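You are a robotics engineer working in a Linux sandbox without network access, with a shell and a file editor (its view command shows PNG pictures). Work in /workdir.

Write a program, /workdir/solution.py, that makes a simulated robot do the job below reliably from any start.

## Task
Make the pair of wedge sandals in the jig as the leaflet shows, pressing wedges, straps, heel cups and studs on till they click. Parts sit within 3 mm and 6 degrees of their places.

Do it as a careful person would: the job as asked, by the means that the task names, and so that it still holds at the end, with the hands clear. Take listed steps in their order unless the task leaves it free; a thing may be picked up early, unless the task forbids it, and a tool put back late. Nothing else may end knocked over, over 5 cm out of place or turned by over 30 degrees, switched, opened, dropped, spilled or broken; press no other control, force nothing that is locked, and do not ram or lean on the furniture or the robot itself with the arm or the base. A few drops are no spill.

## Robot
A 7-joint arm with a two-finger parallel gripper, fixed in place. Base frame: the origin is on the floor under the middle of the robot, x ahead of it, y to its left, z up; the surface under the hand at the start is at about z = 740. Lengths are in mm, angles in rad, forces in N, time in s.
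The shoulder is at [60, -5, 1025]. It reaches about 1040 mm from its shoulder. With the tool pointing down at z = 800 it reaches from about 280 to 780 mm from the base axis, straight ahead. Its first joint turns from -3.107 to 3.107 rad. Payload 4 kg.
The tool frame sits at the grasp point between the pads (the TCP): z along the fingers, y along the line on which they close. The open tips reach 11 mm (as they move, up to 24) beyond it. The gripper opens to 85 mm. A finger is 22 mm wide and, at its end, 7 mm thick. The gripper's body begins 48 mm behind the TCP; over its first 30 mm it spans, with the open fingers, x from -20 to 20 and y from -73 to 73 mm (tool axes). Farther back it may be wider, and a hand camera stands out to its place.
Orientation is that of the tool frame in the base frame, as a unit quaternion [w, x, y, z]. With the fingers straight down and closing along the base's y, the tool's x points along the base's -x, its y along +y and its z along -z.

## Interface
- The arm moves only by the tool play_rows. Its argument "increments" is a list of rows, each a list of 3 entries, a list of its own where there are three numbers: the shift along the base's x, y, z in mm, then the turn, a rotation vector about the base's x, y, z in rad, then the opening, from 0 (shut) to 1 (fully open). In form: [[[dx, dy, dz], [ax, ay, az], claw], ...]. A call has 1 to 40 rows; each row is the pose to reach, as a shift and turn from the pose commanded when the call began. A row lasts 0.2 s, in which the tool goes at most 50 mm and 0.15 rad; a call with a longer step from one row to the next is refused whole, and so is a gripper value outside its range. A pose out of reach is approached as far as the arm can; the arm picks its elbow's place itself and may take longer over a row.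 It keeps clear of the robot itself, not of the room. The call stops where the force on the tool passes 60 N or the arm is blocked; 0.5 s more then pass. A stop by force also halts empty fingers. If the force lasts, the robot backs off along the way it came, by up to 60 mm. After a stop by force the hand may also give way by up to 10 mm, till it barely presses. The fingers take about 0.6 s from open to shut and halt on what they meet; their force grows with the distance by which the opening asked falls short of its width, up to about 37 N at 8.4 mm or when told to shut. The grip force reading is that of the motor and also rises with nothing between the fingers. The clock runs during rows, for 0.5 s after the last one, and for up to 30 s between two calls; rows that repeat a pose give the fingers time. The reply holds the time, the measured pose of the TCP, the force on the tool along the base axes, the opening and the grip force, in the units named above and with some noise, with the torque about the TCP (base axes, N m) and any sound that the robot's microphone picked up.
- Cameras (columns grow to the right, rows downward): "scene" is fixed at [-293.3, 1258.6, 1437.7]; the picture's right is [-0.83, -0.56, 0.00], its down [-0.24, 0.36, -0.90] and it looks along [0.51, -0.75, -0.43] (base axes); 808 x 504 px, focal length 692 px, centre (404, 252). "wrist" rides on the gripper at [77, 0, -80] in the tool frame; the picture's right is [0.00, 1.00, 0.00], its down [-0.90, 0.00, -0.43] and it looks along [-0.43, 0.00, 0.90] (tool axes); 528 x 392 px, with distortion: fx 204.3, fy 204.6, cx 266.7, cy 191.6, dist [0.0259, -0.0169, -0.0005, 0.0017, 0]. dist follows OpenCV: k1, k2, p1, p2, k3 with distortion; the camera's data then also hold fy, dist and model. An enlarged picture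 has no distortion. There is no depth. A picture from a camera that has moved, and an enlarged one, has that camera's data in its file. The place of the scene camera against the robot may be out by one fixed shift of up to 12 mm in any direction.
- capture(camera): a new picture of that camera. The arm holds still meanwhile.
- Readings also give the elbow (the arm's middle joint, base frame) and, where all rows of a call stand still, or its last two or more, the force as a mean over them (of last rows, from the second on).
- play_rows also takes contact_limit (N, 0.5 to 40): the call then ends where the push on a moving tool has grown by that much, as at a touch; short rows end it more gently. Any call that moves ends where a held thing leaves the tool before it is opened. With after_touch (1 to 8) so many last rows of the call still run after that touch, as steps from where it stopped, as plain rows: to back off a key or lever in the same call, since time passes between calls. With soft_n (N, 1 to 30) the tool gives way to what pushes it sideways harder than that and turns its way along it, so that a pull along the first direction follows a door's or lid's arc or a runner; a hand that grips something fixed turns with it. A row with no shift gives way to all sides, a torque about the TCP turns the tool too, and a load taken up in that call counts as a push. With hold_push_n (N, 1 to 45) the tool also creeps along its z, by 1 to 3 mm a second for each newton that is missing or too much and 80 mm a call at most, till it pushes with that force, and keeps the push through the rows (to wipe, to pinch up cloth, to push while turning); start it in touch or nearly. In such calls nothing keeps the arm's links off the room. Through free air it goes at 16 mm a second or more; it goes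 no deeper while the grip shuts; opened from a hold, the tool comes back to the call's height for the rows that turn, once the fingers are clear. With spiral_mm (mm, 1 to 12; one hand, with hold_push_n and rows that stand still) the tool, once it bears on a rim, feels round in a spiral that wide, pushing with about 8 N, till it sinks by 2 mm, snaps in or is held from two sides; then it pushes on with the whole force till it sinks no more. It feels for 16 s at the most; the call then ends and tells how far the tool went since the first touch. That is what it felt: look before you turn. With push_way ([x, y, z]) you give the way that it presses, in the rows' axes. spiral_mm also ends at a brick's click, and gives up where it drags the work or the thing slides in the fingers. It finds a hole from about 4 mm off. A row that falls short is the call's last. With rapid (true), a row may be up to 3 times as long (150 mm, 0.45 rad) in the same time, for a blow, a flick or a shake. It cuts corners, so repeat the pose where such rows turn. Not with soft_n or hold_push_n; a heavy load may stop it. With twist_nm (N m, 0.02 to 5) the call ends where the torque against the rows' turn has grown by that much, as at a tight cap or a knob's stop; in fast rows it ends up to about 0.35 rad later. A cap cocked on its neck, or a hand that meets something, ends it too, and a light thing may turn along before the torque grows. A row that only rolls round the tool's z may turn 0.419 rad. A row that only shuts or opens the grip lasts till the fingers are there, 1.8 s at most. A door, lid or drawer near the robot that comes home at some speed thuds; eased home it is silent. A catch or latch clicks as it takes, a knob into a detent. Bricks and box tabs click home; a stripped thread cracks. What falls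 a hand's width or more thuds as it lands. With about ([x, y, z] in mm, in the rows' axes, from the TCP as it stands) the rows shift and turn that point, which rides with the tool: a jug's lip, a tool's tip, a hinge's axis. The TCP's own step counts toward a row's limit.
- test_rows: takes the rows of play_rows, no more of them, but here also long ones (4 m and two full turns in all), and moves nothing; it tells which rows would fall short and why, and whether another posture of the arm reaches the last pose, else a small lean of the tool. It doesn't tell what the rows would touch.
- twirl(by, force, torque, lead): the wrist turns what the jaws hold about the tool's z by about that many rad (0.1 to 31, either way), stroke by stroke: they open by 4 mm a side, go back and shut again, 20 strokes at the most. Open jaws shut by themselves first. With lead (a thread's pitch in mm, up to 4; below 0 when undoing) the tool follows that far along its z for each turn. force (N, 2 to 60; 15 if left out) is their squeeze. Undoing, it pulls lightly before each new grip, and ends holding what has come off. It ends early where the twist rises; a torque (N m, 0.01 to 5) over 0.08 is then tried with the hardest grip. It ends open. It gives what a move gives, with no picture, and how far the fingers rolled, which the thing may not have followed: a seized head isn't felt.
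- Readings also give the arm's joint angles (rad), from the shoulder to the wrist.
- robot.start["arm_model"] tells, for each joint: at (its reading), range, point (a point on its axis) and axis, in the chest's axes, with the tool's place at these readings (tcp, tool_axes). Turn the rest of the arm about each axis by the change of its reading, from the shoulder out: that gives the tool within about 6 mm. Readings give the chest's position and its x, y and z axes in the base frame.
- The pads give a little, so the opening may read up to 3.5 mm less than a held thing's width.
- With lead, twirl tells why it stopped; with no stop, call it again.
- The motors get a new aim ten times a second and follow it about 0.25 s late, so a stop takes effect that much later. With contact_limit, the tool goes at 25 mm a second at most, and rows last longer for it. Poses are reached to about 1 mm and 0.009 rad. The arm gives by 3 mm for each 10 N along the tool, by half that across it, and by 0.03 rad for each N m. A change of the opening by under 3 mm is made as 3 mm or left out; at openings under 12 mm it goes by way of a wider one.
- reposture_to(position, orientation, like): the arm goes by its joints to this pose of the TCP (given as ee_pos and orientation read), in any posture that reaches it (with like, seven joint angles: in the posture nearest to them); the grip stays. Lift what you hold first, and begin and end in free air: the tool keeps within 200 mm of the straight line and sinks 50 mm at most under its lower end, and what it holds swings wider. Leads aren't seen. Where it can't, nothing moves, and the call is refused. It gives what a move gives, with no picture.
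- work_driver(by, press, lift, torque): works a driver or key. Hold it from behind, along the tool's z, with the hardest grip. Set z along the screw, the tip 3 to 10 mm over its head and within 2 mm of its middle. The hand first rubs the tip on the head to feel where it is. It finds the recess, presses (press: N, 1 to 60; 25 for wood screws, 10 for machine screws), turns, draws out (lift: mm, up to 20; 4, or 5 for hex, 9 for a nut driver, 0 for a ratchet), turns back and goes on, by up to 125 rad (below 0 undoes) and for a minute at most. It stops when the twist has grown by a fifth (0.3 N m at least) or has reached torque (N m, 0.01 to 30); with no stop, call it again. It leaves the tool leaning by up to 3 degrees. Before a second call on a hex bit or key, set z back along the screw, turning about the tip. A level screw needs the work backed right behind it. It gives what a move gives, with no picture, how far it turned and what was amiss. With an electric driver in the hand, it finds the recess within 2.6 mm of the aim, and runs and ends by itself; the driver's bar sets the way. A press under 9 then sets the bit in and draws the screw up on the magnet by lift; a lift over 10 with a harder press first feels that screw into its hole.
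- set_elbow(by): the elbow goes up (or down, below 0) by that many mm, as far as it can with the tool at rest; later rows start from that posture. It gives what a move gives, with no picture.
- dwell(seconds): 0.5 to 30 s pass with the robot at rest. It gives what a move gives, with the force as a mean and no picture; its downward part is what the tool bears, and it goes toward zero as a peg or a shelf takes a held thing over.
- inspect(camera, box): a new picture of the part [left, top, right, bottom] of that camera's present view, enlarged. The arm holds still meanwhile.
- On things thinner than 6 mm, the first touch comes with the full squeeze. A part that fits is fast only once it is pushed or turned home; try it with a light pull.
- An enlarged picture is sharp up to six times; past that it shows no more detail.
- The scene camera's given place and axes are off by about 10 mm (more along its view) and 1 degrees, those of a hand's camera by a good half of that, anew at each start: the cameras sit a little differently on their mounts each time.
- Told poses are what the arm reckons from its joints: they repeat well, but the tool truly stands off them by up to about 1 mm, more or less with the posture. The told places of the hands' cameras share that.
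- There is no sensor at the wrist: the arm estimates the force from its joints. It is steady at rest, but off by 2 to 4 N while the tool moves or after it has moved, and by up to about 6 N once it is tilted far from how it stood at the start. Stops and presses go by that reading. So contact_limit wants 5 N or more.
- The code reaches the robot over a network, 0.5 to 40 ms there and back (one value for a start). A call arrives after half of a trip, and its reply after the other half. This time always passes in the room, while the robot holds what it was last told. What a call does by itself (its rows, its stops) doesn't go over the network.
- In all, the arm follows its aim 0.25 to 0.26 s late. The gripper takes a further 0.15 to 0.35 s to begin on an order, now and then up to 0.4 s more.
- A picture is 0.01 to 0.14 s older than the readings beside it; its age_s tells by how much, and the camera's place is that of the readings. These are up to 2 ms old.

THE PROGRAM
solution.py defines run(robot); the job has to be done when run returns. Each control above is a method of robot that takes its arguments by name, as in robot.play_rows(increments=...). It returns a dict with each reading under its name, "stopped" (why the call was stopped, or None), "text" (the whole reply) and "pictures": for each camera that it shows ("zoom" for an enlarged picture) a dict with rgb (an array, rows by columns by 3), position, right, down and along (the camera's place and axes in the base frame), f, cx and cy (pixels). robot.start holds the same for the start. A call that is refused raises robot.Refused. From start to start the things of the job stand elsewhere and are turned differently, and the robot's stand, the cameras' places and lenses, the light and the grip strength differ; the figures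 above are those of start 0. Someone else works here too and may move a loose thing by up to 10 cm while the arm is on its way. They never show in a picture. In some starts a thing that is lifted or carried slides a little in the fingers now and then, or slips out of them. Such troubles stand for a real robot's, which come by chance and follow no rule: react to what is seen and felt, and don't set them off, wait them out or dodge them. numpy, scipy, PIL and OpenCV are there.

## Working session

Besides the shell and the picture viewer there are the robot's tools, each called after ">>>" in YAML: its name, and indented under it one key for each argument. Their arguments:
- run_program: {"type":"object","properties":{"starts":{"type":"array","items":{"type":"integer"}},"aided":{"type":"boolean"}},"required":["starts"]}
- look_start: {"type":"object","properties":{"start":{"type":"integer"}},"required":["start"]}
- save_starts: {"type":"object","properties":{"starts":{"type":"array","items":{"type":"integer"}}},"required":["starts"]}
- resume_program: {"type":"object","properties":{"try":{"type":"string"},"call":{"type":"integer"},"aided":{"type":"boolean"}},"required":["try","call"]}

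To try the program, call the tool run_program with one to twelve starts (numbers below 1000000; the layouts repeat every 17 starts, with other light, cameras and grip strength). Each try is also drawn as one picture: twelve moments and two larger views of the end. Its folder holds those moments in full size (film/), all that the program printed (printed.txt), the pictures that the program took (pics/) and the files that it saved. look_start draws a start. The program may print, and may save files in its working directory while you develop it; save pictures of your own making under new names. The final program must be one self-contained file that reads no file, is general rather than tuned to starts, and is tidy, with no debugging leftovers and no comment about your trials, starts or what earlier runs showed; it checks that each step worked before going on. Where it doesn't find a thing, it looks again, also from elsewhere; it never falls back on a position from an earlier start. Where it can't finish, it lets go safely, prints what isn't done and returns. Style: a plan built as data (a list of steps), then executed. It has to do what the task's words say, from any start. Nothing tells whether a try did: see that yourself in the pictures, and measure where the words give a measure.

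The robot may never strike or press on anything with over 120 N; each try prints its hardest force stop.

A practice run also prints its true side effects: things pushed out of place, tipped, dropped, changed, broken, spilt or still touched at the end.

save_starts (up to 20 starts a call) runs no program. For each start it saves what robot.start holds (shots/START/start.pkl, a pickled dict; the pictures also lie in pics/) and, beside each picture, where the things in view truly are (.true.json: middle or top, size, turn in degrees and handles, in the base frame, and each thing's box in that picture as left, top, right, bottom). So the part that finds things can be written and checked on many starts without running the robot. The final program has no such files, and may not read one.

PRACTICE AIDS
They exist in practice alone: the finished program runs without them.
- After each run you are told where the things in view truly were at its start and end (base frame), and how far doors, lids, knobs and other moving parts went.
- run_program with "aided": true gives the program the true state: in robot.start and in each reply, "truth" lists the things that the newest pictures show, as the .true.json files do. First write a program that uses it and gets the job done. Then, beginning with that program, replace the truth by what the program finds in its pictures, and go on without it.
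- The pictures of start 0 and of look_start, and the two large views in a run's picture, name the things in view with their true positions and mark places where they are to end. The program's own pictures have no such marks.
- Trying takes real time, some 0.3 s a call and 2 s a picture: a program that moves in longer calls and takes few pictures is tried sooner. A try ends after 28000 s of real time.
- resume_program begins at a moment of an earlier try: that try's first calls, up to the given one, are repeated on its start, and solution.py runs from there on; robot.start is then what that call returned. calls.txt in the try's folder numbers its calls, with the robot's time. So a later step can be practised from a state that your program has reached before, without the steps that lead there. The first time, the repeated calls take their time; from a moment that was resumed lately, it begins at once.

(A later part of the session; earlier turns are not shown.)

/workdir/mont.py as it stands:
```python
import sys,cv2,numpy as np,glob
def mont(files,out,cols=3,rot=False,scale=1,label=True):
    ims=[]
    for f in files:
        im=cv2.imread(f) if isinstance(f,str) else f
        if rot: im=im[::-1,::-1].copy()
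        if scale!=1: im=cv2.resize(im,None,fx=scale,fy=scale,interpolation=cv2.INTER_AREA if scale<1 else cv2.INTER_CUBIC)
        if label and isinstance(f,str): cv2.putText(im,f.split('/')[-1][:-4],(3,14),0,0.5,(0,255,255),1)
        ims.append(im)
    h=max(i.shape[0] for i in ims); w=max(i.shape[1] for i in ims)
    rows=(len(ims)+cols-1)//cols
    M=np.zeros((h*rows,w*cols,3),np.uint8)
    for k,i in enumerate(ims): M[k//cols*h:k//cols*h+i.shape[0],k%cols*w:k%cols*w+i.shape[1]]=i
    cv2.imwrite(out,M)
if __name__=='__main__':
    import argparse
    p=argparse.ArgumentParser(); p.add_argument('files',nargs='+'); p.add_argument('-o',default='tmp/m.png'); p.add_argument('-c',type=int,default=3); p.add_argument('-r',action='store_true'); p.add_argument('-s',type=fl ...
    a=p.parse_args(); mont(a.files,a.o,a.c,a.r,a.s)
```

>>> run_program:
  starts: [63,64,65,66,67,68,69,70,71,72,73,74]

```text
start 63: the program ran to its end; ended at 1057 s after 605 calls; force stops 0; side effects: none; picture: runs/047_start63/film.png
truly, at the start (base frame, mm): left outsole middle [444.0, 205.0, 752.0], turned -90.0 degrees; left midsole middle [457.0, 312.0, 744.0], turned -94.0 degrees; large flower middle [706.0, 114.0, 743.0], turned -137.0 degrees; small flower middle [735.0, -10.0, 743.0], turned -80.0 degrees; right outsole middle [436.0, -192.0, 752.0], turned -92.0 degrees; right midsole middle [464.0, -309.0, 744.0], turned -86.0 degrees; large flower middle [640.0, -113.0, 743.0], turned -90.0 degrees; small flower middle [753.0, -80.0, 744.0], turned -100.0 degrees; left cork wedge middle [424.0, 468.0, 758.0], turned -116.0 degrees; left toe strap middle [738.0, 484.0, 751.0], turned 123.0 degrees; narrow strap middle [822.0, 303.0, 749.0], turned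 -24.0 degrees; instep strap middle [601.0, 387.0, 755.0], turned 22.0 degrees; heel cup middle [740.0, 212.0, 761.0], turned 36.0 degrees; flower stud middle [643.0, 40.0, 746.0], turned 6.0 degrees; right cork wedge middle [457.0, -464.0, 758.0], turned 72.0 degrees; right toe strap middle [719.0, -215.0, 751.0], turned 160.0 degrees
truly, at the end (base frame, mm): left outsole middle [459.0, 58.0, 762.0], turned -90.0 degrees; left midsole middle [459.0, 57.0, 762.0], turned -90.0 degrees; large flower middle [522.0, 57.0, 824.0], turned -141.0 degrees; small flower middle [522.0, 57.0, 831.0], turned -91.0 degrees; right outsole middle [459.0, -58.0, 762.0], turned -90.0 degrees; right midsole middle [459.0, -58.0, 762.0], turned -90.0 degrees; large flower middle [522.0, -57.0, 824.0], turned -89.0 degrees; small flower middle [522.0, -58.0, 831.0], turned -89.0 degrees; left cork wedge middle [459.0, 58.0, 785.0], turned -90.0 degrees; left toe strap middle [522.0, 57.0, 808.0], turned -90.0 degrees; narrow strap middle [472.0, -63.0, 805.0], turned -90.0 degrees; instep strap middle [425.0, 62.0, 815.0], turned 90.0 degrees; heel cup middle [363.0, -61.0, 814.0], turned -89.0 degrees; flower stud middle [522.0, 57.0, 841.0], turned 4.0 degrees; right cork wedge middle [459.0, -58.0, 785.0], turned -90.0 degrees; right toe strap middle [522.0, -57.0, 808.0], turned -90.0 degrees
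Both sandals are made.

start 64: the program ran to its end; ended at 1168 s after 665 calls; force stops 0; side effects: none; picture: runs/047_start64/film.png
truly, at the start (base frame, mm): left outsole middle [221.0, 432.0, 752.0], turned -43.0 degrees; left midsole middle [132.0, 514.0, 744.0], turned -45.0 degrees; large flower middle [353.0, 782.0, 743.0], turned 11.0 degrees; small flower middle [343.0, 687.0, 743.0], turned 6.0 degrees; right outsole middle [489.0, 123.0, 752.0], turned -46.0 degrees; right midsole middle [572.0, 65.0, 744.0], turned -45.0 degrees; large flower middle [578.0, 346.0, 743.0], turned -42.0 degrees; small flower middle [671.0, 357.0, 743.0], turned -96.0 degrees; left cork wedge middle [22.0, 586.0, 758.0], turned 141.0 degrees; left toe strap middle [152.0, 709.0, 756.0], turned -62.0 degrees; narrow strap middle [423.0, 587.0, 749.0], turned -178.0 degrees; instep strap middle [258.0, 644.0, 755.0], turned 87.0 degrees; heel cup middle [465.0, 476.0, 761.0], turned -77.0 degrees; flower stud middle [538.0, 275.0, 746.0], turned -134.0 degrees; right cork wedge middle [695.0, -59.0, 758.0], turned -91.0 degrees; right toe strap middle [651.0, 238.0, 761.0], turned 15.0 degrees
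truly, at the end (base frame, mm): left outsole middle [319.0, 330.0, 762.0], turned -45.0 degrees; left midsole middle [319.0, 330.0, 762.0], turned -45.0 degrees; large flower middle [444.0, 293.0, 824.0], turned 6.0 degrees; small flower middle [445.0, 293.0, 831.0], turned 15.0 degrees; right outsole middle [400.0, 249.0, 762.0], turned -45.0 degrees; right midsole middle [400.0, 249.0, 762.0], turned -45.0 degrees; large flower middle [364.0, 374.0, 824.0], turned -45.0 degrees; small flower middle [365.0, 373.0, 831.0], turned -106.0 degrees; left cork wedge middle [319.0, 330.0, 785.0], turned -45.0 degrees; left toe strap middle [364.0, 373.0, 808.0], turned -45.0 degrees; narrow strap middle [325.0, 342.0, 805.0], turned 135.0 degrees; instep strap middle [379.0, 221.0, 815.0], turned 135.0 degrees; heel cup middle [334.0, 180.0, 814.0], turned -45.0 degrees; flower stud middle [444.0, 293.0, 841.0], turned -144.0 degrees; right cork wedge middle [400.0, 249.0, 785.0], turned -45.0 degrees; right toe strap middle [444.0, 293.0, 808.0], turned -45.0 degrees
Both sandals are made.

start 65: the program ran to its end; ended at 1266 s after 693 calls; force stops 0; side effects: none; picture: runs/047_start65/film.png
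truly, at the start (base frame, mm): left outsole middle [360.0, 240.0, 752.0], turned -86.0 degrees; left midsole middle [390.0, 351.0, 744.0], turned -90.0 degrees; large flower middle [699.0, -56.0, 743.0], turned -146.0 degrees; small flower middle [667.0, 34.0, 743.0], turned 37.0 degrees; right outsole middle [394.0, -149.0, 752.0], turned -97.0 degrees; right midsole middle [400.0, -259.0, 744.0], turned -90.0 degrees; large flower middle [603.0, -20.0, 743.0], turned -79.0 degrees; small flower middle [679.0, 100.0, 743.0], turned 159.0 degrees; left cork wedge middle [430.0, 536.0, 758.0], turned 144.0 degrees; left toe strap middle [733.0, 457.0, 751.0], turned 123.0 degrees; narrow strap middle [599.0, 174.0, 752.0], turned 118.0 degrees; instep strap middle [635.0, 337.0, 752.0], turned 13.0 degrees; heel cup middle [659.0, 169.0, 761.0], turned -77.0 degrees; flower stud middle [729.0, 66.0, 746.0], turned 88.0 degrees; right cork wedge middle [418.0, -429.0, 758.0], turned 41.0 degrees; right toe strap middle [715.0, -177.0, 751.0], turned -102.0 degrees
truly, at the end (base frame, mm): left outsole middle [409.0, 108.0, 762.0], turned -90.0 degrees; left midsole middle [409.0, 108.0, 762.0], turned -90.0 degrees; large flower middle [472.0, -7.0, 824.0], turned -142.0 degrees; small flower middle [471.0, -8.0, 831.0], turned 29.0 degrees; right outsole middle [409.0, -8.0, 762.0], turned -90.0 degrees; right midsole middle [408.0, -8.0, 762.0], turned -90.0 degrees; large flower middle [471.0, 107.0, 824.0], turned -90.0 degrees; small flower middle [472.0, 107.0, 831.0], turned 150.0 degrees; left cork wedge middle [409.0, 108.0, 785.0], turned -90.0 degrees; left toe strap middle [472.0, 107.0, 808.0], turned -90.0 degrees; narrow strap middle [422.0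, 113.0, 805.0], turned 90.0 degrees; instep strap middle [375.0, 113.0, 815.0], turned 90.0 degrees; heel cup middle [313.0, 111.0, 814.0], turned -90.0 degrees; flower stud middle [472.0, -8.0, 841.0], turned 62.0 degrees; right cork wedge middle [409.0, -8.0, 785.0], turned -90.0 degrees; right toe strap middle [472.0, -8.0, 808.0], turned -90.0 degrees
Both sandals are made.

start 66: the program ran to its end; ended at 1100 s after 628 calls; force stops 0; side effects: none; picture: runs/047_start66/film.png
truly, at the start (base frame, mm): left outsole middle [394.0, 230.0, 752.0], turned -89.0 degrees; left midsole middle [390.0, 350.0, 744.0], turned -85.0 degrees; large flower middle [701.0, 317.0, 743.0], turned 46.0 degrees; small flower middle [646.0, 145.0, 743.0], turned -87.0 degrees; right outsole middle [389.0, -156.0, 752.0], turned -87.0 degrees; right midsole middle [400.0, -259.0, 744.0], turned -90.0 degrees; large flower middle [600.0, -61.0, 743.0], turned -98.0 degrees; small flower middle [700.0, 60.0, 743.0], turned -176.0 degrees; left cork wedge middle [372.0, 539.0, 758.0], turned 71.0 degrees; left toe strap middle [662.0, 210.0, 751.0], turned 30.0 degrees; narrow strap middle [617.0, 297.0, 752.0], turned -59.0 degrees; instep strap middle [543.0, 165.0, 780.0], turned 104.0 degrees; heel cup middle [603.0, 87.0, 761.0], turned 5.0 degrees; flower stud middle [497.0, -85.0, 746.0], turned -55.0 degrees; right cork wedge middle [390.0, -373.0, 758.0], turned -93.0 degrees; right toe strap middle [695.0, -381.0, 751.0], turned -163.0 degrees
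truly, at the end (base frame, mm): left outsole middle [408.0, 109.0, 762.0], turned -90.0 degrees; left midsole middle [407.0, 110.0, 762.0], turned -90.0 degrees; large flower middle [471.0, 109.0, 824.0], turned 64.0 degrees; small flower middle [471.0, 109.0, 831.0], turned -91.0 degrees; right outsole middle [409.0, -7.0, 762.0], turned -89.0 degrees; right midsole middle [409.0, -7.0, 762.0], turned -90.0 degrees; large flower middle [472.0, -6.0, 824.0], turned -90.0 degrees; small flower middle [472.0, -6.0, 831.0], turned 150.0 degrees; left cork wedge middle [408.0, 109.0, 785.0], turned -90.0 degrees; left toe strap middle [471.0, 109.0, 808.0], turned -90.0 degrees; narrow strap middle [422.0, -12.0, 805.0], turned -90.0 degrees; instep strap middle [374.0, 114.0, 815.0], turned 90.0 degrees; heel cup middle [312.0, 111.0, 814.0], turned -90.0 degrees; flower stud middle [471.0, 109.0, 841.0], turned -48.0 degrees; right cork wedge middle [409.0, -7.0, 785.0], turned -90.0 degrees; right toe strap middle [472.0, -6.0, 808.0], turned -90.0 degrees
Both sandals are made.

start 67: the program ran to its end; ended at 1119 s after 633 calls; force stops 0; side effects: none; picture: runs/047_start67/film.png
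truly, at the start (base frame, mm): left outsole middle [392.0, 350.0, 752.0], turned -96.0 degrees; left midsole middle [400.0, 459.0, 744.0], turned -90.0 degrees; large flower middle [696.0, 219.0, 743.0], turned -40.0 degrees; small flower middle [658.0, 73.0, 743.0], turned 81.0 degrees; right outsole middle [401.0, -39.0, 752.0], turned -87.0 degrees; right midsole middle [400.0, -159.0, 744.0], turned -90.0 degrees; large flower middle [587.0, 39.0, 743.0], turned 98.0 degrees; small flower middle [591.0, 256.0, 743.0], turned 66.0 degrees; left cork wedge middle [391.0, 620.0, 758.0], turned -128.0 degrees; left toe strap middle [653.0, 594.0, 751.0], turned -77.0 degrees; narrow strap middle [708.0, 481.0, 749.0], turned -30.0 degrees; instep strap middle [675.0, 337.0, 750.0], turned 30.0 degrees; heel cup middle [591.0, 192.0, 761.0], turned -90.0 degrees; flower stud middle [668.0, -97.0, 746.0], turned -18.0 degrees; right cork wedge middle [454.0, -351.0, 758.0], turned -19.0 degrees; right toe strap middle [688.0, -193.0, 751.0], turned -77.0 degrees
truly, at the end (base frame, mm): left outsole middle [408.0, 208.0, 762.0], turned -91.0 degrees; left midsole middle [409.0, 207.0, 762.0], turned -91.0 degrees; large flower middle [472.0, 94.0, 824.0], turned -38.0 degrees; small flower middle [471.0, 205.0, 831.0], turned 88.0 degrees; right outsole middle [409.0, 92.0, 762.0], turned -89.0 degrees; right midsole middle [409.0, 92.0, 762.0], turned -89.0 degrees; large flower middle [471.0, 205.0, 824.0], turned 114.0 degrees; small flower middle [472.0, 94.0, 831.0], turned 91.0 degrees; left cork wedge middle [408.0, 208.0, 785.0], turned -91.0 degrees; left toe strap middle [471.0, 205.0, 808.0], turned -91.0 degrees; narrow strap middle [421.0, 212.0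, 805.0], turned 89.0 degrees; instep strap middle [375.0, 87.0, 815.0], turned 91.0 degrees; heel cup middle [313.0, 212.0, 814.0], turned -92.0 degrees; flower stud middle [471.0, 205.0, 841.0], turned -38.0 degrees; right cork wedge middle [409.0, 92.0, 785.0], turned -89.0 degrees; right toe strap middle [472.0, 94.0, 808.0], turned -89.0 degrees
right wedge: the part slipped out
Both sandals are made.

start 68: the program ran to its end; ended at 1172 s after 667 calls; force stops 0; side effects: none; picture: runs/047_start68/film.png
truly, at the start (base frame, mm): left outsole middle [442.0, 235.0, 752.0], turned -87.0 degrees; left midsole middle [435.0, 347.0, 744.0], turned -90.0 degrees; large flower middle [543.0, 509.0, 743.0], turned 34.0 degrees; small flower middle [720.0, 226.0, 743.0], turned -126.0 degrees; right outsole middle [436.0, -130.0, 752.0], turned 104.0 degrees; right midsole middle [450.0, -259.0, 744.0], turned -90.0 degrees; large flower middle [713.0, -3.0, 743.0], turned -88.0 degrees; small flower middle [708.0, 84.0, 743.0], turned 117.0 degrees; left cork wedge middle [404.0, 539.0, 758.0], turned -3.0 degrees; left toe strap middle [735.0, 395.0, 751.0], turned 86.0 degrees; narrow strap middle [833.0, 304.0, 749.0], turned 48.0 degrees; instep strap middle [643.0, 205.0, 754.0], turned 47.0 degrees; heel cup middle [612.0, 141.0, 761.0], turned -38.0 degrees; flower stud middle [691.0, 305.0, 746.0], turned -173.0 degrees; right cork wedge middle [457.0, -438.0, 758.0], turned -151.0 degrees; right toe strap middle [629.0, -414.0, 755.0], turned 78.0 degrees
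truly, at the end (base frame, mm): left outsole middle [459.0, 108.0, 762.0], turned -90.0 degrees; left midsole middle [458.0, 108.0, 762.0], turned -90.0 degrees; large flower middle [522.0, -8.0, 824.0], turned 15.0 degrees; small flower middle [522.0, 107.0, 831.0], turned -150.0 degrees; right outsole middle [459.0, -8.0, 762.0], turned -91.0 degrees; right midsole middle [459.0, -8.0, 762.0], turned -91.0 degrees; large flower middle [522.0, 107.0, 824.0], turned -90.0 degrees; small flower middle [522.0, -8.0, 831.0], turned 150.0 degrees; left cork wedge middle [459.0, 108.0, 785.0], turned -90.0 degrees; left toe strap middle [522.0, 106.0, 808.0], turned -90.0 degrees; narrow strap middle [472.0, -13.0, 805.0], turned 89.0 degrees; instep strap middle [425.0, -12.0, 815.0], turned 89.0 degrees; heel cup middle [363.0, 110.0, 814.0], turned -90.0 degrees; flower stud middle [522.0, 106.0, 841.0], turned -168.0 degrees; right cork wedge middle [459.0, -8.0, 785.0], turned -91.0 degrees; right toe strap middle [522.0, -8.0, 808.0], turned -91.0 degrees
Both sandals are made.

start 69: the program ran to its end; ended at 2019 s after 594 calls; force stops 0; side effects: none; picture: runs/047_start69/film.png
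truly, at the start (base frame, mm): left outsole middle [452.0, 289.0, 752.0], turned -93.0 degrees; left midsole middle [444.0, 397.0, 744.0], turned -89.0 degrees; large flower middle [638.0, 204.0, 743.0], turned -86.0 degrees; small flower middle [699.0, 482.0, 743.0], turned -174.0 degrees; right outsole middle [438.0, -112.0, 752.0], turned -91.0 degrees; right midsole middle [450.0, -209.0, 744.0], turned -90.0 degrees; large flower middle [640.0, -13.0, 743.0], turned -90.0 degrees; small flower middle [731.0, 171.0, 743.0], turned 98.0 degrees; left cork wedge middle [418.0, 583.0, 758.0], turned -173.0 degrees; left toe strap middle [609.0, 608.0, 751.0], turned -154.0 degrees; narrow strap middle [737.0, 401.0, 749.0], turned -19.0 degrees; instep strap middle [732.0, 259.0, 750.0], turned 129.0 degrees; heel cup middle [638.0, 128.0, 761.0], turned -101.0 degrees; flower stud middle [707.0, 95.0, 746.0], turned -37.0 degrees; right cork wedge middle [469.0, -400.0, 758.0], turned -164.0 degrees; right toe strap middle [711.0, -230.0, 751.0], turned -28.0 degrees
truly, at the end (base frame, mm): left outsole middle [458.0, 158.0, 762.0], turned -91.0 degrees; left midsole middle [459.0, 158.0, 762.0], turned -91.0 degrees; large flower middle [638.0, 204.0, 743.0], turned -86.0 degrees; small flower middle [699.0, 482.0, 743.0], turned -174.0 degrees; right outsole middle [458.0, 43.0, 762.0], turned -90.0 degrees; right midsole middle [458.0, 43.0, 762.0], turned -89.0 degrees; large flower middle [640.0, -13.0, 743.0], turned -90.0 degrees; small flower middle [731.0, 171.0, 743.0], turned 98.0 degrees; left cork wedge middle [458.0, 158.0, 785.0], turned -91.0 degrees; left toe strap middle [609.0, 608.0, 751.0], turned -154.0 degrees; narrow strap middle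 [737.0, 401.0, 749.0], turned -19.0 degrees; instep strap middle [732.0, 259.0, 750.0], turned 129.0 degrees; heel cup middle [638.0, 128.0, 761.0], turned -101.0 degrees; right cork wedge middle [489.0, -21.0, 774.0], turned -86.0 degrees; right toe strap middle [711.0, -230.0, 751.0], turned -28.0 degrees; narrow strap middle [725.0, -351.0, 749.0], turned -139.0 degrees
right midsole: stopped in row 7: the held thing left the tool; the commanded pose is now the measured one
right midsole: the part has moved
right wedge: stopped in row 21: the held thing left the tool; the commanded pose is now the measured one
right wedge: the right wedge can't be taken
right wedge: the right wedge can't be taken
right wedge: the right wedge can't be taken
right wedge: the right wedge can't be taken
right wedge: the right wedge can't be taken
right wedge: the right wedge can't be taken
right wedge: the right wedge can't be taken
Stopped: the right wedge would not go on
Not done: right wedge, left toe strap, right toe strap, left narrow strap, right narrow strap, left instep strap, right instep strap, left heel cup, right heel cup, left large flower, right large flower, left small flower, right small flower, left stud, right stud

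start 70: the program ran to its end; ended at 1166 s after 637 calls; force stops 0; side effects: none; picture: runs/047_start70/film.png
truly, at the start (base frame, mm): left outsole middle [395.0, 181.0, 752.0], turned -89.0 degrees; left midsole middle [401.0, 296.0, 744.0], turned -91.0 degrees; large flower middle [652.0, -48.0, 743.0], turned -171.0 degrees; small flower middle [669.0, 168.0, 743.0], turned -1.0 degrees; right outsole middle [401.0, -193.0, 752.0], turned -91.0 degrees; right midsole middle [395.0, -299.0, 744.0], turned -90.0 degrees; large flower middle [590.0, -113.0, 743.0], turned -90.0 degrees; small flower middle [680.0, 62.0, 743.0], turned -60.0 degrees; left cork wedge middle [351.0, 493.0, 758.0], turned -11.0 degrees; left toe strap middle [650.0, 520.0, 751.0], turned -146.0 degrees; narrow strap middle [601.0, 281.0, 754.0], turned 84.0 degrees; instep strap middle [685.0, 412.0, 750.0], turned -77.0 degrees; heel cup middle [599.0, 69.0, 761.0], turned 55.0 degrees; flower stud middle [657.0, 328.0, 746.0], turned -149.0 degrees; right cork wedge middle [439.0, -504.0, 758.0], turned 161.0 degrees; right toe strap middle [655.0, -303.0, 751.0], turned -16.0 degrees
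truly, at the end (base frame, mm): left outsole middle [409.0, 58.0, 762.0], turned -90.0 degrees; left midsole middle [409.0, 59.0, 762.0], turned -90.0 degrees; large flower middle [471.0, -57.0, 824.0], turned 167.0 degrees; small flower middle [472.0, -57.0, 831.0], turned -30.0 degrees; right outsole middle [409.0, -58.0, 762.0], turned -90.0 degrees; right midsole middle [409.0, -57.0, 762.0], turned -90.0 degrees; large flower middle [472.0, 58.0, 824.0], turned -90.0 degrees; small flower middle [472.0, 57.0, 831.0], turned -91.0 degrees; left cork wedge middle [409.0, 58.0, 785.0], turned -90.0 degrees; left toe strap middle [472.0, 57.0, 808.0], turned -90.0 degrees; narrow strap middle [422.0, -62.0, 805.0], turned 90.0 degrees; instep strap middle [375.0, 63.0, 815.0], turned -90.0 degrees; heel cup middle [313.0, -60.0, 814.0], turned -90.0 degrees; flower stud middle [472.0, 57.0, 841.0], turned -155.0 degrees; right cork wedge middle [409.0, -58.0, 785.0], turned -90.0 degrees; right toe strap middle [472.0, -57.0, 808.0], turned -90.0 degrees
left wedge: stopped in row 7: the held thing left the tool; the commanded pose is now the measured one
Both sandals are made.

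start 71: the program ran to its end; ended at 1124 s after 648 calls; force stops 0; side effects: none; picture: runs/047_start71/film.png
truly, at the start (base frame, mm): left outsole middle [422.0, 352.0, 752.0], turned -90.0 degrees; left midsole middle [465.0, 456.0, 744.0], turned -92.0 degrees; large flower middle [703.0, 478.0, 743.0], turned 22.0 degrees; small flower middle [615.0, 127.0, 743.0], turned -33.0 degrees; right outsole middle [413.0, -35.0, 752.0], turned -78.0 degrees; right midsole middle [450.0, -159.0, 744.0], turned -90.0 degrees; large flower middle [709.0, 72.0, 743.0], turned -78.0 degrees; small flower middle [739.0, 238.0, 743.0], turned 151.0 degrees; left cork wedge middle [458.0, 636.0, 758.0], turned 40.0 degrees; left toe strap middle [771.0, 599.0, 751.0], turned 153.0 degrees; narrow strap middle [641.0, 284.0, 752.0], turned -179.0 degrees; instep strap middle [726.0, 157.0, 750.0], turned -62.0 degrees; heel cup middle [635.0, 206.0, 761.0], turned -77.0 degrees; flower stud middle [750.0, 303.0, 746.0], turned 107.0 degrees; right cork wedge middle [411.0, -350.0, 758.0], turned -154.0 degrees; right toe strap middle [697.0, -122.0, 751.0], turned -150.0 degrees
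truly, at the end (base frame, mm): left outsole middle [459.0, 208.0, 762.0], turned -90.0 degrees; left midsole middle [459.0, 208.0, 762.0], turned -90.0 degrees; large flower middle [522.0, 94.0, 824.0], turned 14.0 degrees; small flower middle [522.0, 207.0, 831.0], turned -30.0 degrees; right outsole middle [459.0, 92.0, 762.0], turned -90.0 degrees; right midsole middle [459.0, 92.0, 762.0], turned -90.0 degrees; large flower middle [522.0, 207.0, 824.0], turned -90.0 degrees; small flower middle [522.0, 93.0, 831.0], turned 137.0 degrees; left cork wedge middle [459.0, 208.0, 785.0], turned -90.0 degrees; left toe strap middle [522.0, 207.0, 808.0], turned -90.0 degrees; narrow strap middle [472.0, 213.0, 805.0], turned 90.0 degrees; instep strap middle [425.0, 213.0, 815.0], turned -90.0 degrees; heel cup middle [363.0, 211.0, 814.0], turned -91.0 degrees; flower stud middle [522.0, 93.0, 841.0], turned 118.0 degrees; right cork wedge middle [459.0, 92.0, 785.0], turned -90.0 degrees; right toe strap middle [522.0, 93.0, 808.0], turned -90.0 degrees
Both sandals are made.

start 72: the program ran to its end; ended at 1138 s after 663 calls; force stops 0; side effects: none; picture: runs/047_start72/film.png
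truly, at the start (base frame, mm): left outsole middle [440.0, 259.0, 752.0], turned -92.0 degrees; left midsole middle [450.0, 359.0, 744.0], turned -90.0 degrees; large flower middle [813.0, 301.0, 743.0], turned -166.0 degrees; small flower middle [721.0, 215.0, 743.0], turned 93.0 degrees; right outsole middle [438.0, -141.0, 752.0], turned -90.0 degrees; right midsole middle [453.0, -252.0, 744.0], turned -93.0 degrees; large flower middle [643.0, -28.0, 743.0], turned -4.0 degrees; small flower middle [717.0, 165.0, 743.0], turned -12.0 degrees; left cork wedge middle [444.0, 529.0, 758.0], turned -45.0 degrees; left toe strap middle [654.0, 516.0, 753.0], turned 86.0 degrees; narrow strap middle [624.0, 320.0, 754.0], turned 177.0 degrees; instep strap middle [745.0, 68.0, 750.0], turned 179.0 degrees; heel cup middle [664.0, 80.0, 761.0], turned -101.0 degrees; right cork wedge middle [435.0, -362.0, 758.0], turned -93.0 degrees; right toe strap middle [740.0, -287.0, 751.0], turned 170.0 degrees; instep strap middle [698.0, -449.0, 750.0], turned 150.0 degrees
truly, at the end (base frame, mm): left outsole middle [459.0, 108.0, 762.0], turned -90.0 degrees; left midsole middle [459.0, 108.0, 762.0], turned -90.0 degrees; large flower middle [522.0, -8.0, 824.0], turned 167.0 degrees; small flower middle [522.0, 106.0, 831.0], turned 90.0 degrees; right outsole middle [459.0, -9.0, 762.0], turned -89.0 degrees; right midsole middle [459.0, -9.0, 762.0], turned -89.0 degrees; large flower middle [522.0, 106.0, 824.0], turned 13.0 degrees; small flower middle [522.0, -7.0, 831.0], turned -30.0 degrees; left cork wedge middle [459.0, 108.0, 785.0], turned -90.0 degrees; left toe strap middle [522.0, 106.0, 807.0], turned -90.0 degrees; narrow strap middle [472.0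, -13.0, 805.0], turned -90.0 degrees; instep strap middle [425.0, 112.0, 815.0], turned 90.0 degrees; heel cup middle [363.0, 110.0, 814.0], turned -90.0 degrees; flower stud middle [522.0, -7.0, 841.0], turned 145.0 degrees; right cork wedge middle [459.0, -9.0, 785.0], turned -90.0 degrees; right toe strap middle [522.0, -7.0, 808.0], turned -90.0 degrees
Both sandals are made.

start 73: the program ran to its end; ended at 1108 s after 642 calls; force stops 0; side effects: none; picture: runs/047_start73/film.png
truly, at the start (base frame, mm): left outsole middle [245.0, 442.0, 752.0], turned -41.0 degrees; left midsole middle [160.0, 525.0, 744.0], turned -50.0 degrees; large flower middle [443.0, 533.0, 743.0], turned -45.0 degrees; small flower middle [438.0, 617.0, 743.0], turned -74.0 degrees; right outsole middle [532.0, 174.0, 752.0], turned -41.0 degrees; right midsole middle [607.0, 100.0, 744.0], turned -45.0 degrees; large flower middle [606.0, 388.0, 743.0], turned -59.0 degrees; small flower middle [561.0, 525.0, 743.0], turned -40.0 degrees; left cork wedge middle [95.0, 612.0, 758.0], turned -45.0 degrees; left toe strap middle [177.0, 842.0, 751.0], turned -30.0 degrees; narrow strap middle [-7.0, 660.0, 749.0], turned 95.0 degrees; instep strap middle [312.0, 792.0, 750.0], turned -27.0 degrees; heel cup middle [494.0, 483.0, 761.0], turned -45.0 degrees; flower stud middle [611.0, 540.0, 746.0], turned -31.0 degrees; right cork wedge middle [722.0, -16.0, 758.0], turned 174.0 degrees; right toe strap middle [764.0, 323.0, 751.0], turned -152.0 degrees
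truly, at the end (base frame, mm): left outsole middle [354.0, 366.0, 762.0], turned -45.0 degrees; left midsole middle [354.0, 366.0, 762.0], turned -45.0 degrees; large flower middle [480.0, 329.0, 824.0], turned -46.0 degrees; small flower middle [480.0, 329.0, 831.0], turned -106.0 degrees; right outsole middle [435.0, 284.0, 762.0], turned -45.0 degrees; right midsole middle [435.0, 284.0, 762.0], turned -45.0 degrees; large flower middle [398.0, 409.0, 824.0], turned -45.0 degrees; small flower middle [399.0, 410.0, 831.0], turned -45.0 degrees; left cork wedge middle [354.0, 366.0, 785.0], turned -45.0 degrees; left toe strap middle [399.0, 410.0, 808.0], turned -45.0 degrees; narrow strap middle [360.0, 378.0, 805.0], turned 135.0 degrees; instep strap middle [327.0, 345.0, 815.0], turned -45.0 degrees; heel cup middle [285.0, 299.0, 814.0], turned -45.0 degrees; flower stud middle [480.0, 329.0, 841.0], turned -66.0 degrees; right cork wedge middle [435.0, 284.0, 785.0], turned -45.0 degrees; right toe strap middle [480.0, 329.0, 808.0], turned -45.0 degrees
left outsole: the part has moved
Both sandals are made.

start 74: the program ran to its end; ended at 1136 s after 645 calls; force stops 0; side effects: none; picture: runs/047_start74/film.png
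truly, at the start (base frame, mm): left outsole middle [185.0, 531.0, 752.0], turned -38.0 degrees; left midsole middle [77.0, 607.0, 744.0], turned -51.0 degrees; large flower middle [334.0, 723.0, 743.0], turned 41.0 degrees; small flower middle [486.0, 577.0, 743.0], turned 12.0 degrees; right outsole middle [462.0, 246.0, 752.0], turned -45.0 degrees; right midsole middle [524.0, 150.0, 744.0], turned -42.0 degrees; large flower middle [718.0, 379.0, 743.0], turned -98.0 degrees; small flower middle [614.0, 477.0, 743.0], turned -138.0 degrees; left cork wedge middle [-1.0, 714.0, 758.0], turned 126.0 degrees; left toe strap middle [313.0, 869.0, 751.0], turned -140.0 degrees; narrow strap middle [370.0, 797.0, 749.0], turned -120.0 degrees; instep strap middle [559.0, 518.0, 750.0], turned -30.0 degrees; heel cup middle [394.0, 564.0, 761.0], turned 22.0 degrees; flower stud middle [429.0, 656.0, 746.0], turned -121.0 degrees; right cork wedge middle [612.0, 96.0, 758.0], turned -45.0 degrees; right toe strap middle [741.0, 363.0, 757.0], turned -139.0 degrees
truly, at the end (base frame, mm): left outsole middle [283.0, 436.0, 762.0], turned -45.0 degrees; left midsole middle [283.0, 437.0, 762.0], turned -45.0 degrees; large flower middle [328.0, 480.0, 824.0], turned 58.0 degrees; small flower middle [328.0, 481.0, 831.0], turned 15.0 degrees; right outsole middle [365.0, 354.0, 762.0], turned -46.0 degrees; right midsole middle [365.0, 355.0, 762.0], turned -46.0 degrees; large flower middle [409.0, 399.0, 824.0], turned -97.0 degrees; small flower middle [410.0, 399.0, 831.0], turned -106.0 degrees; left cork wedge middle [283.0, 436.0, 785.0], turned -45.0 degrees; left toe strap middle [328.0, 481.0, 808.0], turned -45.0 degrees; narrow strap middle [377.0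, 360.0, 805.0], turned -45.0 degrees; instep strap middle [344.0, 327.0, 815.0], turned -45.0 degrees; heel cup middle [298.0, 286.0, 814.0], turned -45.0 degrees; flower stud middle [409.0, 399.0, 841.0], turned -109.0 degrees; right cork wedge middle [365.0, 354.0, 785.0], turned -45.0 degrees; right toe strap middle [409.0, 399.0, 808.0], turned -45.0 degrees
right outsole: the part has moved
Both sandals are made.
```

```bash
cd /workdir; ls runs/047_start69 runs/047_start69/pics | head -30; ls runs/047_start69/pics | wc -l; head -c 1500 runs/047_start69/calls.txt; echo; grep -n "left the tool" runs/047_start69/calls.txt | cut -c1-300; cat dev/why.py
```

```text
runs/047_start69:
calls.txt
film
film.png
pics
printed.txt
solution.py

runs/047_start69/pics:
000_scene.json
000_scene.png
000_wrist.json
000_wrist.png
001_zoom.json
001_zoom.png
004_zoom.json
004_zoom.png
006_zoom.json
006_zoom.png
009_zoom.json
009_zoom.png
011_zoom.json
011_zoom.png
014_zoom.json
014_zoom.png
016_zoom.json
016_zoom.png
019_zoom.json
019_zoom.png
022_zoom.json
500
1 0.1 s inspect
2 15.7 s reposture_to
3 15.7 s inspect
4 19.6 s play_rows
5 19.6 s inspect
6 22.2 s play_rows
7 22.2 s inspect
8 26.2 s play_rows
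9 26.2 s inspect
10 30.9 s play_rows
11 30.9 s inspect
12 35.9 s play_rows
13 35.9 s inspect
14 42.0 s play_rows
15 42.0 s inspect
16 47.8 s play_rows
17 47.8 s inspect
18 53.9 s play_rows
19 53.9 s inspect
20 59.6 s play_rows
21 59.6 s inspect
22 63.2 s play_rows
23 63.2 s inspect
24 65.8 s play_rows
25 65.8 s inspect
26 71.2 s play_rows
27 71.3 s inspect
28 75.9 s play_rows
29 75.9 s inspect
30 79.8 s play_rows
31 79.8 s inspect
32 84.8 s play_rows
33 84.8 s inspect
34 88.2 s play_rows
35 88.2 s inspect
36 91.8 s play_rows
37 92.7 s play_rows
38 94.5 s play_rows
39 95.8 s play_rows
40 99.0 s play_rows
41 99.0 s inspect
42 101.0 s play_rows
43 101.0 s inspect
44 102.3 s play_rows
45 105.1 s play_rows
46 106.2 s play_rows
47 107.7 s play_rows
48 107.8 s inspect
49 110.4 s play_rows
50 110.4 s inspect
51 113.5 s play_rows
52 113.5 s inspect
53 116.7 s play_rows
54 117.6 s play_rows
55 119.5 s play_rows
56 120.8 s play_rows
57 123.8 s play_rows
58 123.8 s inspect
59 124.8 s play_rows
60 124.8 s inspect
61 126.2 s play_rows
62 129.0 s play_rows
63 130.1 s play_rows
64 131.4 s play_rows
65 131.4 s inspect
66 134.6 s play_rows
67 134.6 s inspect
68 137.3 s play_rows
69 137.3 s inspect
70 139.7 s play_rows
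71 140.6 s play_rows
72 142.6 s play_rows
73 143.9 s play_rows
74 147.8 s play_rows
75 147.8 s inspect
76 148.9 s play_rows
77 148.9 s
def why(j,t,gs=None):
    sc=j.scene; K=t.kind; terrain=sc.terrain(t); gs=gs or grasps_on(K,t.pose,sc.level(K,t.pose)); print(len(gs),'grasps, level',sc.level(K,t.pose))
    tools=np.array([t.pose@g.pose for g in gs]); op=fingers(FINGER_POINTS,np.array([g.opening for g in gs])); sh=fingers(FINGER_POINTS,np.array([g.width for g in gs]))
    me=Terrain([t],terrain.floor); starts=np.array([t.pose@g.start for g in gs])
    C=dict(selff=me.clearance(placed(starts,op),1)>0,selfb=me.clearance(placed(starts,BODY_POINTS),1)>4,lean=tools[:,2,2]<-.5,reach=reachable(tools)&reachable(shift(z=70)@tools),tips=terrain.clearance(placed(tools,np.hstack([op,sh])),1)>0,body=terrain.clearance(placed(tools,BODY_POINTS),8)>5)
    for k,c in C.items(): print(k,c.sum(),'only blocker',(np.all([x for n,x in C.items() if n!=k],0)&~c).sum())
    ok=np.all(list(C.values()),0); print('all',ok.sum())
    return gs,C
```

View /workdir/runs/047_start69/film.png

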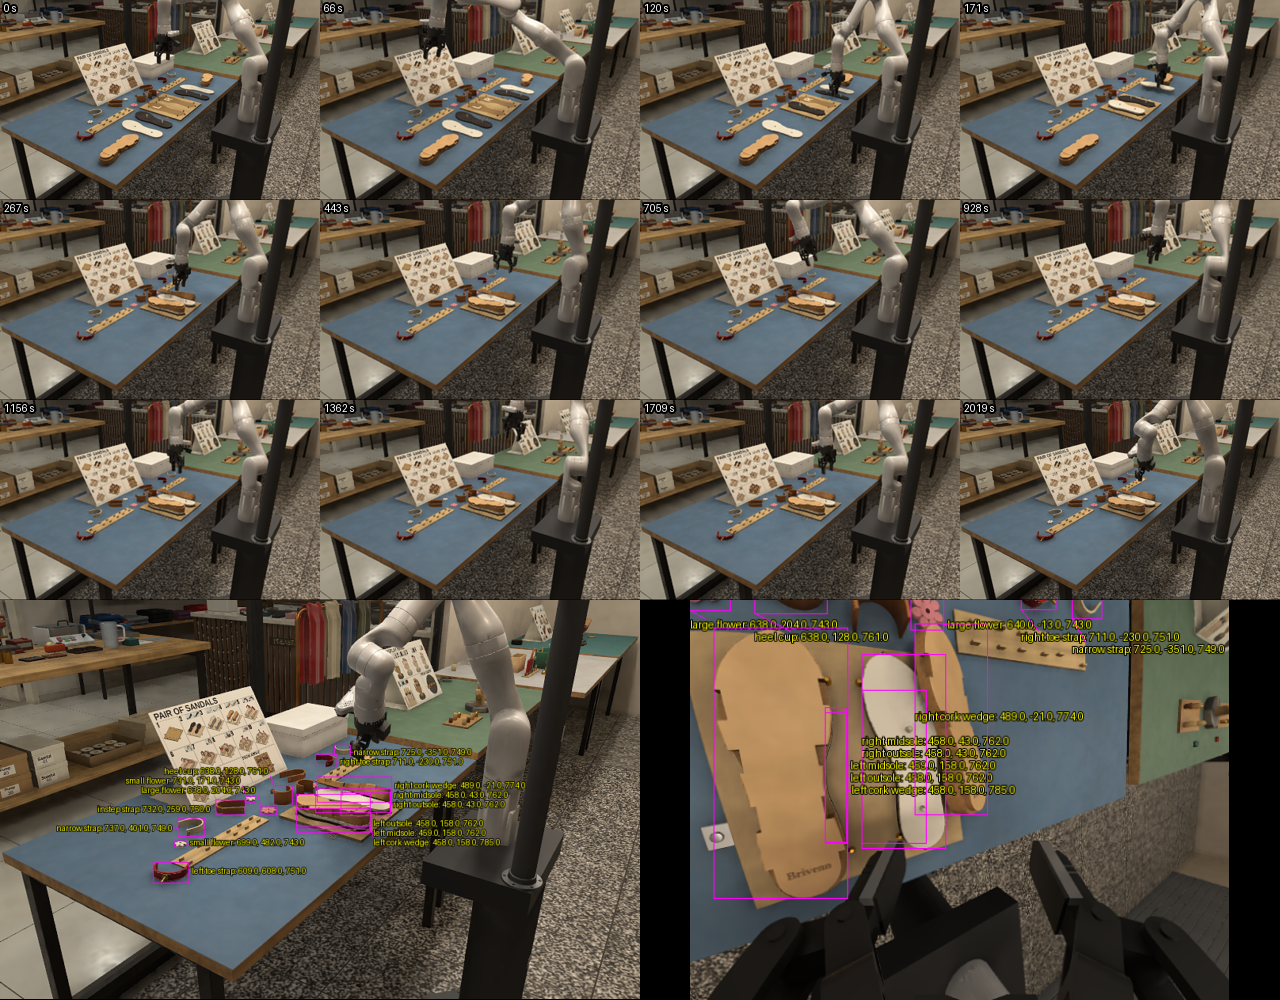

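```bash
cd /workdir && sed -n 110,200p runs/047_start69/calls.txt | tr '\n' ';'; ls runs/047_start69/pics/*zoom.png | sed -n 55,95p | xargs -n1 basename | tr '\n' ' '; python3 mont.py $(ls runs/047_start69/pics/*zoom.png | sed -n 58,73p) -o tmp/a.png -c 4 -s 0.7; sed -n 150,330p src/c_parts.py
```

```text
110 198.5 s play_rows;111 198.5 s inspect;112 200.8 s play_rows;113 201.7 s play_rows;114 203.6 s play_rows;115 204.9 s play_rows;116 207.9 s play_rows;117 207.9 s inspect;118 209.1 s play_rows;119 209.1 s inspect;120 210.2 s play_rows;121 212.5 s play_rows;122 214.0 s play_rows;123 215.5 s play_rows;124 216.8 s play_rows;125 218.1 s play_rows;126 218.1 s inspect;127 223.0 s play_rows;128 223.0 s inspect;129 225.4 s play_rows;130 225.4 s inspect;131 228.0 s play_rows;132 229.6 s play_rows;133 231.7 s play_rows;134 236.6 s play_rows;135 237.4 s play_rows;136 237.4 s inspect;137 238.6 s play_rows;138 238.7 s inspect;139 239.8 s play_rows;140 242.7 s play_rows;141 244.2 s play_rows;142 245.7 s play_rows;143 246.8 s play_rows;144 248.3 s play_rows;145 248.3 s inspect;146 252.4 s play_rows;147 252.4 s inspect;148 254.6 s play_rows;149 254.6 s inspect;150 257.2 s play_rows;151 258.8 s play_rows;152 260.3 s play_rows;153 265.6 s play_rows;154 267.1 s play_rows;155 268.8 s play_rows;156 270.0 s play_rows;157 270.0 s inspect;158 272.7 s play_rows;159 272.7 s inspect;160 285.0 s play_rows;161 285.0 s inspect;162 299.4 s play_rows;163 300.3 s play_rows;164 300.3 s inspect;165 309.5 s play_rows;166 309.5 s inspect;167 323.5 s play_rows;168 323.5 s inspect;169 334.4 s play_rows;170 334.4 s inspect;171 343.9 s play_rows;172 343.9 s inspect;173 346.2 s play_rows;174 346.2 s inspect;175 348.7 s play_rows;176 348.7 s inspect;177 354.8 s play_rows;178 354.8 s inspect;179 358.6 s play_rows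;180 358.6 s inspect;181 362.1 s play_rows;182 362.1 s inspect;183 366.1 s play_rows;184 366.1 s inspect;185 368.6 s play_rows;186 368.6 s inspect;187 372.7 s play_rows;188 372.7 s inspect;189 375.1 s play_rows;190 375.1 s inspect;191 377.0 s play_rows;192 377.0 s inspect;193 379.1 s play_rows;194 379.1 s inspect;195 387.8 s play_rows;196 387.8 s inspect;197 403.2 s play_rows;198 403.2 s inspect;199 407.0 s play_rows;200 407.0 s inspect;198_zoom.png 201_zoom.png 203_zoom.png 206_zoom.png 208_zoom.png 210_zoom.png 212_zoom.png 214_zoom.png 217_zoom.png 219_zoom.png 221_zoom.png 223_zoom.png 225_zoom.png 227_zoom.png 229_zoom.png 232_zoom.png 234_zoom.png 236_zoom.png 239_zoom.png 241_zoom.png 243_zoom.png 247_zoom.png 249_zoom.png 252_zoom.png 254_zoom.png 257_zoom.png 260_zoom.png 262_zoom.png 265_zoom.png 267_zoom.png 269_zoom.png 272_zoom.png 276_zoom.png 278_zoom.png 280_zoom.png 282_zoom.png 284_zoom.png 288_zoom.png 290_zoom.png 292_zoom.png 294_zoom.png     depth: float
    price: float = 0.0
    to_seat: bool = True


class Press(NamedTuple):
    """The fingertips, this far open along the thing's x, bear down on both sides of `point`."""
    point: tuple
    opening: float = 0.0


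class Kind:
    """A sort of thing.

    turns: in how many turns about its z it looks the same. downs: which of its directions
    may point down when it is laid out or set down; falls: and which else after a fall.
    pinches: the ways to hold it. press: the way to push it home. seat_lean: how far the
    fingers may lean while they put it on the sandal. give: by what share of its width a
    soft thing is squeezed.
    """

    def __init__(self, name, mesh, colour, turns=1, downs=(-UP,), falls=(), pinches=(), press=None,
                 seat_lean=0.3, give=0.0):
        self.name, self.mesh, self.colour = name, mesh, colour
        self.downs, self.falls = unit(downs), [unit(down) for down in falls]
        self.pinches, self.press, self.seat_lean, self.give = pinches, press, seat_lean, give
        self.symmetries = [turn(z=2 * np.pi * k / turns) for k in range(turns)]
        self.points = cloud(mesh)
        self.corners = np.unique(mesh.triangles.reshape(-1, 3).round(3), axis=0)
        self.centre = (self.corners.min(0) + self.corners.max(0)) / 2
        if turns > 1:
            self.centre[:2] = 0
        self.radius = np.linalg.norm(self.corners - self.centre, axis=1).max()
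        self.solid, self.tiny = self.radius > 100, self.radius < 12
        self.area = min(4 * len(thinned(apply(align(down, -UP), self.points)[:, :2], 2))
                        for down in self.downs)

    def offset(self, seat, pose):
        """How far it is off its seat: at its centre, in height at any point, or by its turn."""
        error = inverse(seat) @ pose
        spin = 0 if len(self.symmetries) > 2 else abs(heading(error))
        return max(np.linalg.norm(apply(error, self.centre) - self.centre), 35 * spin,
                   abs(apply(error, self.corners) - self.corners)[:, 2].max())

    def outline(self, pose, margin):
        """Points round it at this pose, with a margin."""
        return apply(pose, self.centre + (self.corners - self.centre) * (1 + margin / self.radius))

    def squeezed(self, tool, share):
        """Its shape when a tool at this pose in its frame has pressed it to a share of its width."""
        kind = copy(self)
        kind.mesh = self.mesh.moved(tool @ np.diag([1, share, 1, 1]) @ inverse(tool))
        return kind

    def facings(self, down, step):
        """The rotations that look different and have this direction pointing down, about a step apart."""
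        whole = 2 * np.pi / (len(self.symmetries) if abs(down[2]) > 0.99 else 1)
        yaws = np.linspace(0, whole, int(np.ceil(whole / step)), endpoint=False)
        return [turn(z=yaw) @ align(down, -UP) for yaw in yaws]

    def standing(self, rotation, spot):
        """The pose with this rotation, its centre over the spot and its lowest point as high."""
        x, y, _ = apply(rotation, self.centre)
        return shift(*spot - np.array([x, y, apply(rotation, self.corners)[:, 2].min()])) @ rotation

    def resting(self, pose, floor):
        """The pose of rest on the floor that is nearest to this one."""
        downs = np.vstack([apply(pose @ symmetry, [*self.downs, *self.falls]) - pose[:3, 3]
                           for symmetry in self.symmetries])
        rotation = align(downs[np.argmin(downs[:, 2])], -UP) @ frame(pose[:3, :3])
        return self.standing(rotation, [*apply(pose, self.centre)[:2], floor])


def sole_pinches(z, depth):
    places = (-20, 0), (-34, 1), (-8, 1.5), (-52, 2), (-70, 4), (62, 5)
    return [Pinch((0, y, z), (1, 0, 0), 50, depth, price) for y, price in places]


def band(span, height, rise):
    """Places all along the band of an arch, as x and z, with the direction through it."""
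    a, b, angle = span / 2 - 2, rise - 2, np.linspace(0, np.pi, 13)
    bow = [(a * np.cos(t), height - rise + b * np.sin(t), (b * np.cos(t), 0, a * np.sin(t))) for t in angle]
    return bow + [(x, z, (x, 0, 0)) for x in (a, -a) for z in np.arange(8, height - rise - 4, 14)]


def band_pinches(span, height, rise, skew=0.0):
    """Pinches on the faces of a strap's band and across its edges, to turn it over."""
    places = band(span, height, rise)
    return ([Pinch((x, skew * x, z), through, 9, 4, 2.5, False) for x, z, through in places]
            + [Pinch((x, skew * x, z), (-skew, 1, 0), 30, 7, 4, False) for x, z, _ in places[::2]])


def strap(name, colour, span, height, rise, width, thickness, grips):
    legs = [Pinch((0, 0, z), (1, 0, 0), 50, 4, price) for z, price in grips]
    crown = [Pinch((0, 0, height - 2), (0, 1, 0), 30, 7, 4)]
    return Kind(name, arch(span, height, rise, width, thickness, 0.5), colour, turns=2,
                downs=(-UP, (0, -1, 0)), falls=((1, 0, 0), (0.3, 0, 0.95)), seat_lean=0.15,
                pinches=legs + crown + band_pinches(span, height, rise), press=Press((0, 0, height)))


def toe_strap(name, mirror):
    """Its legs are too short to hold in the notches, so it goes to its seat by its crown."""
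    skew = TOE_SKEW * mirror[0, 0]
    legs = [Pinch((0, 0, z), (1, 0, 0), 50, 4, price, False) for z, price in ((12.5, 0), (14.5, 2))]
    crown = [Pinch((0, 0, 41.7), (-skew, 1, 0), 30, 7)]
    return Kind(name, toe_strap_mesh().moved(mirror), "red", turns=2,
                downs=(-UP, (skew, -1, 0)), falls=[(0.75, 0, 0.66)], seat_lean=0.15,
                pinches=legs + crown + band_pinches(75.4, 43.6, 31.7, skew), press=Press((0, 0, 44.6), 9))


def flower(name, colour, petals, *shape):
    pinches = [Pinch((0, 0, shape[3]), (*axis, 0), 30, 2.6, 1.5 * (petals % 2 == k % 2 == 0))
               for k, axis in enumerate(circle(1, 2 * petals)[:petals, ::-1])]
    press = Press((0, 0, shape[-1]), 9)
    return Kind(name, flower_mesh(petals, *shape), colour, petals, pinches=pinches, press=press)


def heel_cup():
    walls = [Pinch((x, 9.95 - z, height), (dx, -dz, 0), 9, 12, 2.5, False)
             for x, z, (dx, _, dz) in band(55.6, 37.7, 27.75) for height in (34, 8)]
    ends = [Pinch((x, 6, 21), (1, 0, 0), reach, 4, 4, False) for x, reach in ((-26, 9), (0, 50), (26, 9))]
    across = [Pinch((0, 2, 26), (1, 0, 0), 50, 8), Pinch((0, 2, 34), (1, 0, 0), 50, 5, 1)]
    return Kind("heel cup", heel_cup_mesh(), "brown", falls=((0, 1, 0), (0, -1, 0), UP), seat_lean=0.15,
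                pinches=across + walls + ends, press=Press((0, -2, 41.9), 44), give=0.11)


def stud():
    across = [Pinch((0, 0, 6), (*axis, 0), 20, 3.5) for axis in circle(1, 24)[:12]]
    lengthwise = [Pinch((0, 0, 6), UP, 20, 3.5, 4, False)]
    return Kind("stud", stud_mesh(), "brass", 12, falls=[(1, 0, 0), UP],
                pinches=across + lengthwise, press=Press((0, 0, 12.8)))


def catalogue():
    kinds = [
        Kind("jig", jig_mesh(), "wood"),
        Kind("leaflet", leaflet_mesh(), "pale"),
        Kind("box", slab(-159, 159, -97, 97, 110), "pale", 2),
        strap("narrow strap", "pale", 59.7, 58.7, 31.87, 18.07, 3.86, ((22, 0), (13, 1), (5, 4))),
        strap("instep strap", "brown", 53.15, 79.7, 31.87, 19.96, 3.8, ((38, 0), (24, 1), (10, 2))),
        heel_cup(),
        flower("large flower", "pink", 7, 14.69, 8.31, 6.93, 3.25, 5.8, 9.63, 6.79),
        flower("small flower", "pale", 6, 9.94, 5.63, 4.71, 2.56, 5.12, 6.53, 6.12),
        stud(),
    ]
    for side, mirror in SIDES.items():
        kinds += [
            Kind(f"{side} rack", rack_mesh().moved(mirror), "wood"),
            Kind(f"{side} outsole", outsole_mesh().moved(mirror), "black",
                 pinches=sole_pinches(5, 3), press=Press((0, -13, 8)), give=0.48),
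            Kind(f"{side} midsole", midsole_mesh().moved(mirror), "pale",
                 pinches=sole_pinches(5, 3.2), press=Press((0, -13, 9)), give=0.22),
            Kind(f"{side} wedge", wedge_mesh().moved(mirror), "wood",
                 pinches=sole_pinches(12, 8), press=Press((0, -2, 26.6))),
            toe_strap(f"{side} toe strap", mirror),
        ]
    return {kind.name: kind for kind in kinds}


KINDS = catalogue()
FURNITURE = [KINDS["leaflet"], KINDS["box"]]
LOOSE_KINDS = [kind for kind in KINDS.values() if kind.pinches or "rack" in kind.name]


class Step(NamedTuple):
    """A part goes to its seat, which is given in the frame of the part `base` that is there already.

    entry: how high over the seat it meets the pins or notches that guide it.
    """
    title: str
    kind: Kind
    base: Kind
    seat: np.ndarray
    entry: float
    clicks: bool


LEAFLET = (
    ("{} outsole", "jig", SOLE_IN_JIG[:3, 3], 7.2, False),
    ("{} midsole", "{} outsole", (0, 0, 8), 17, False),
    ("{} wedge", "{} midsole", (0, 0, 9), 8, True),
```

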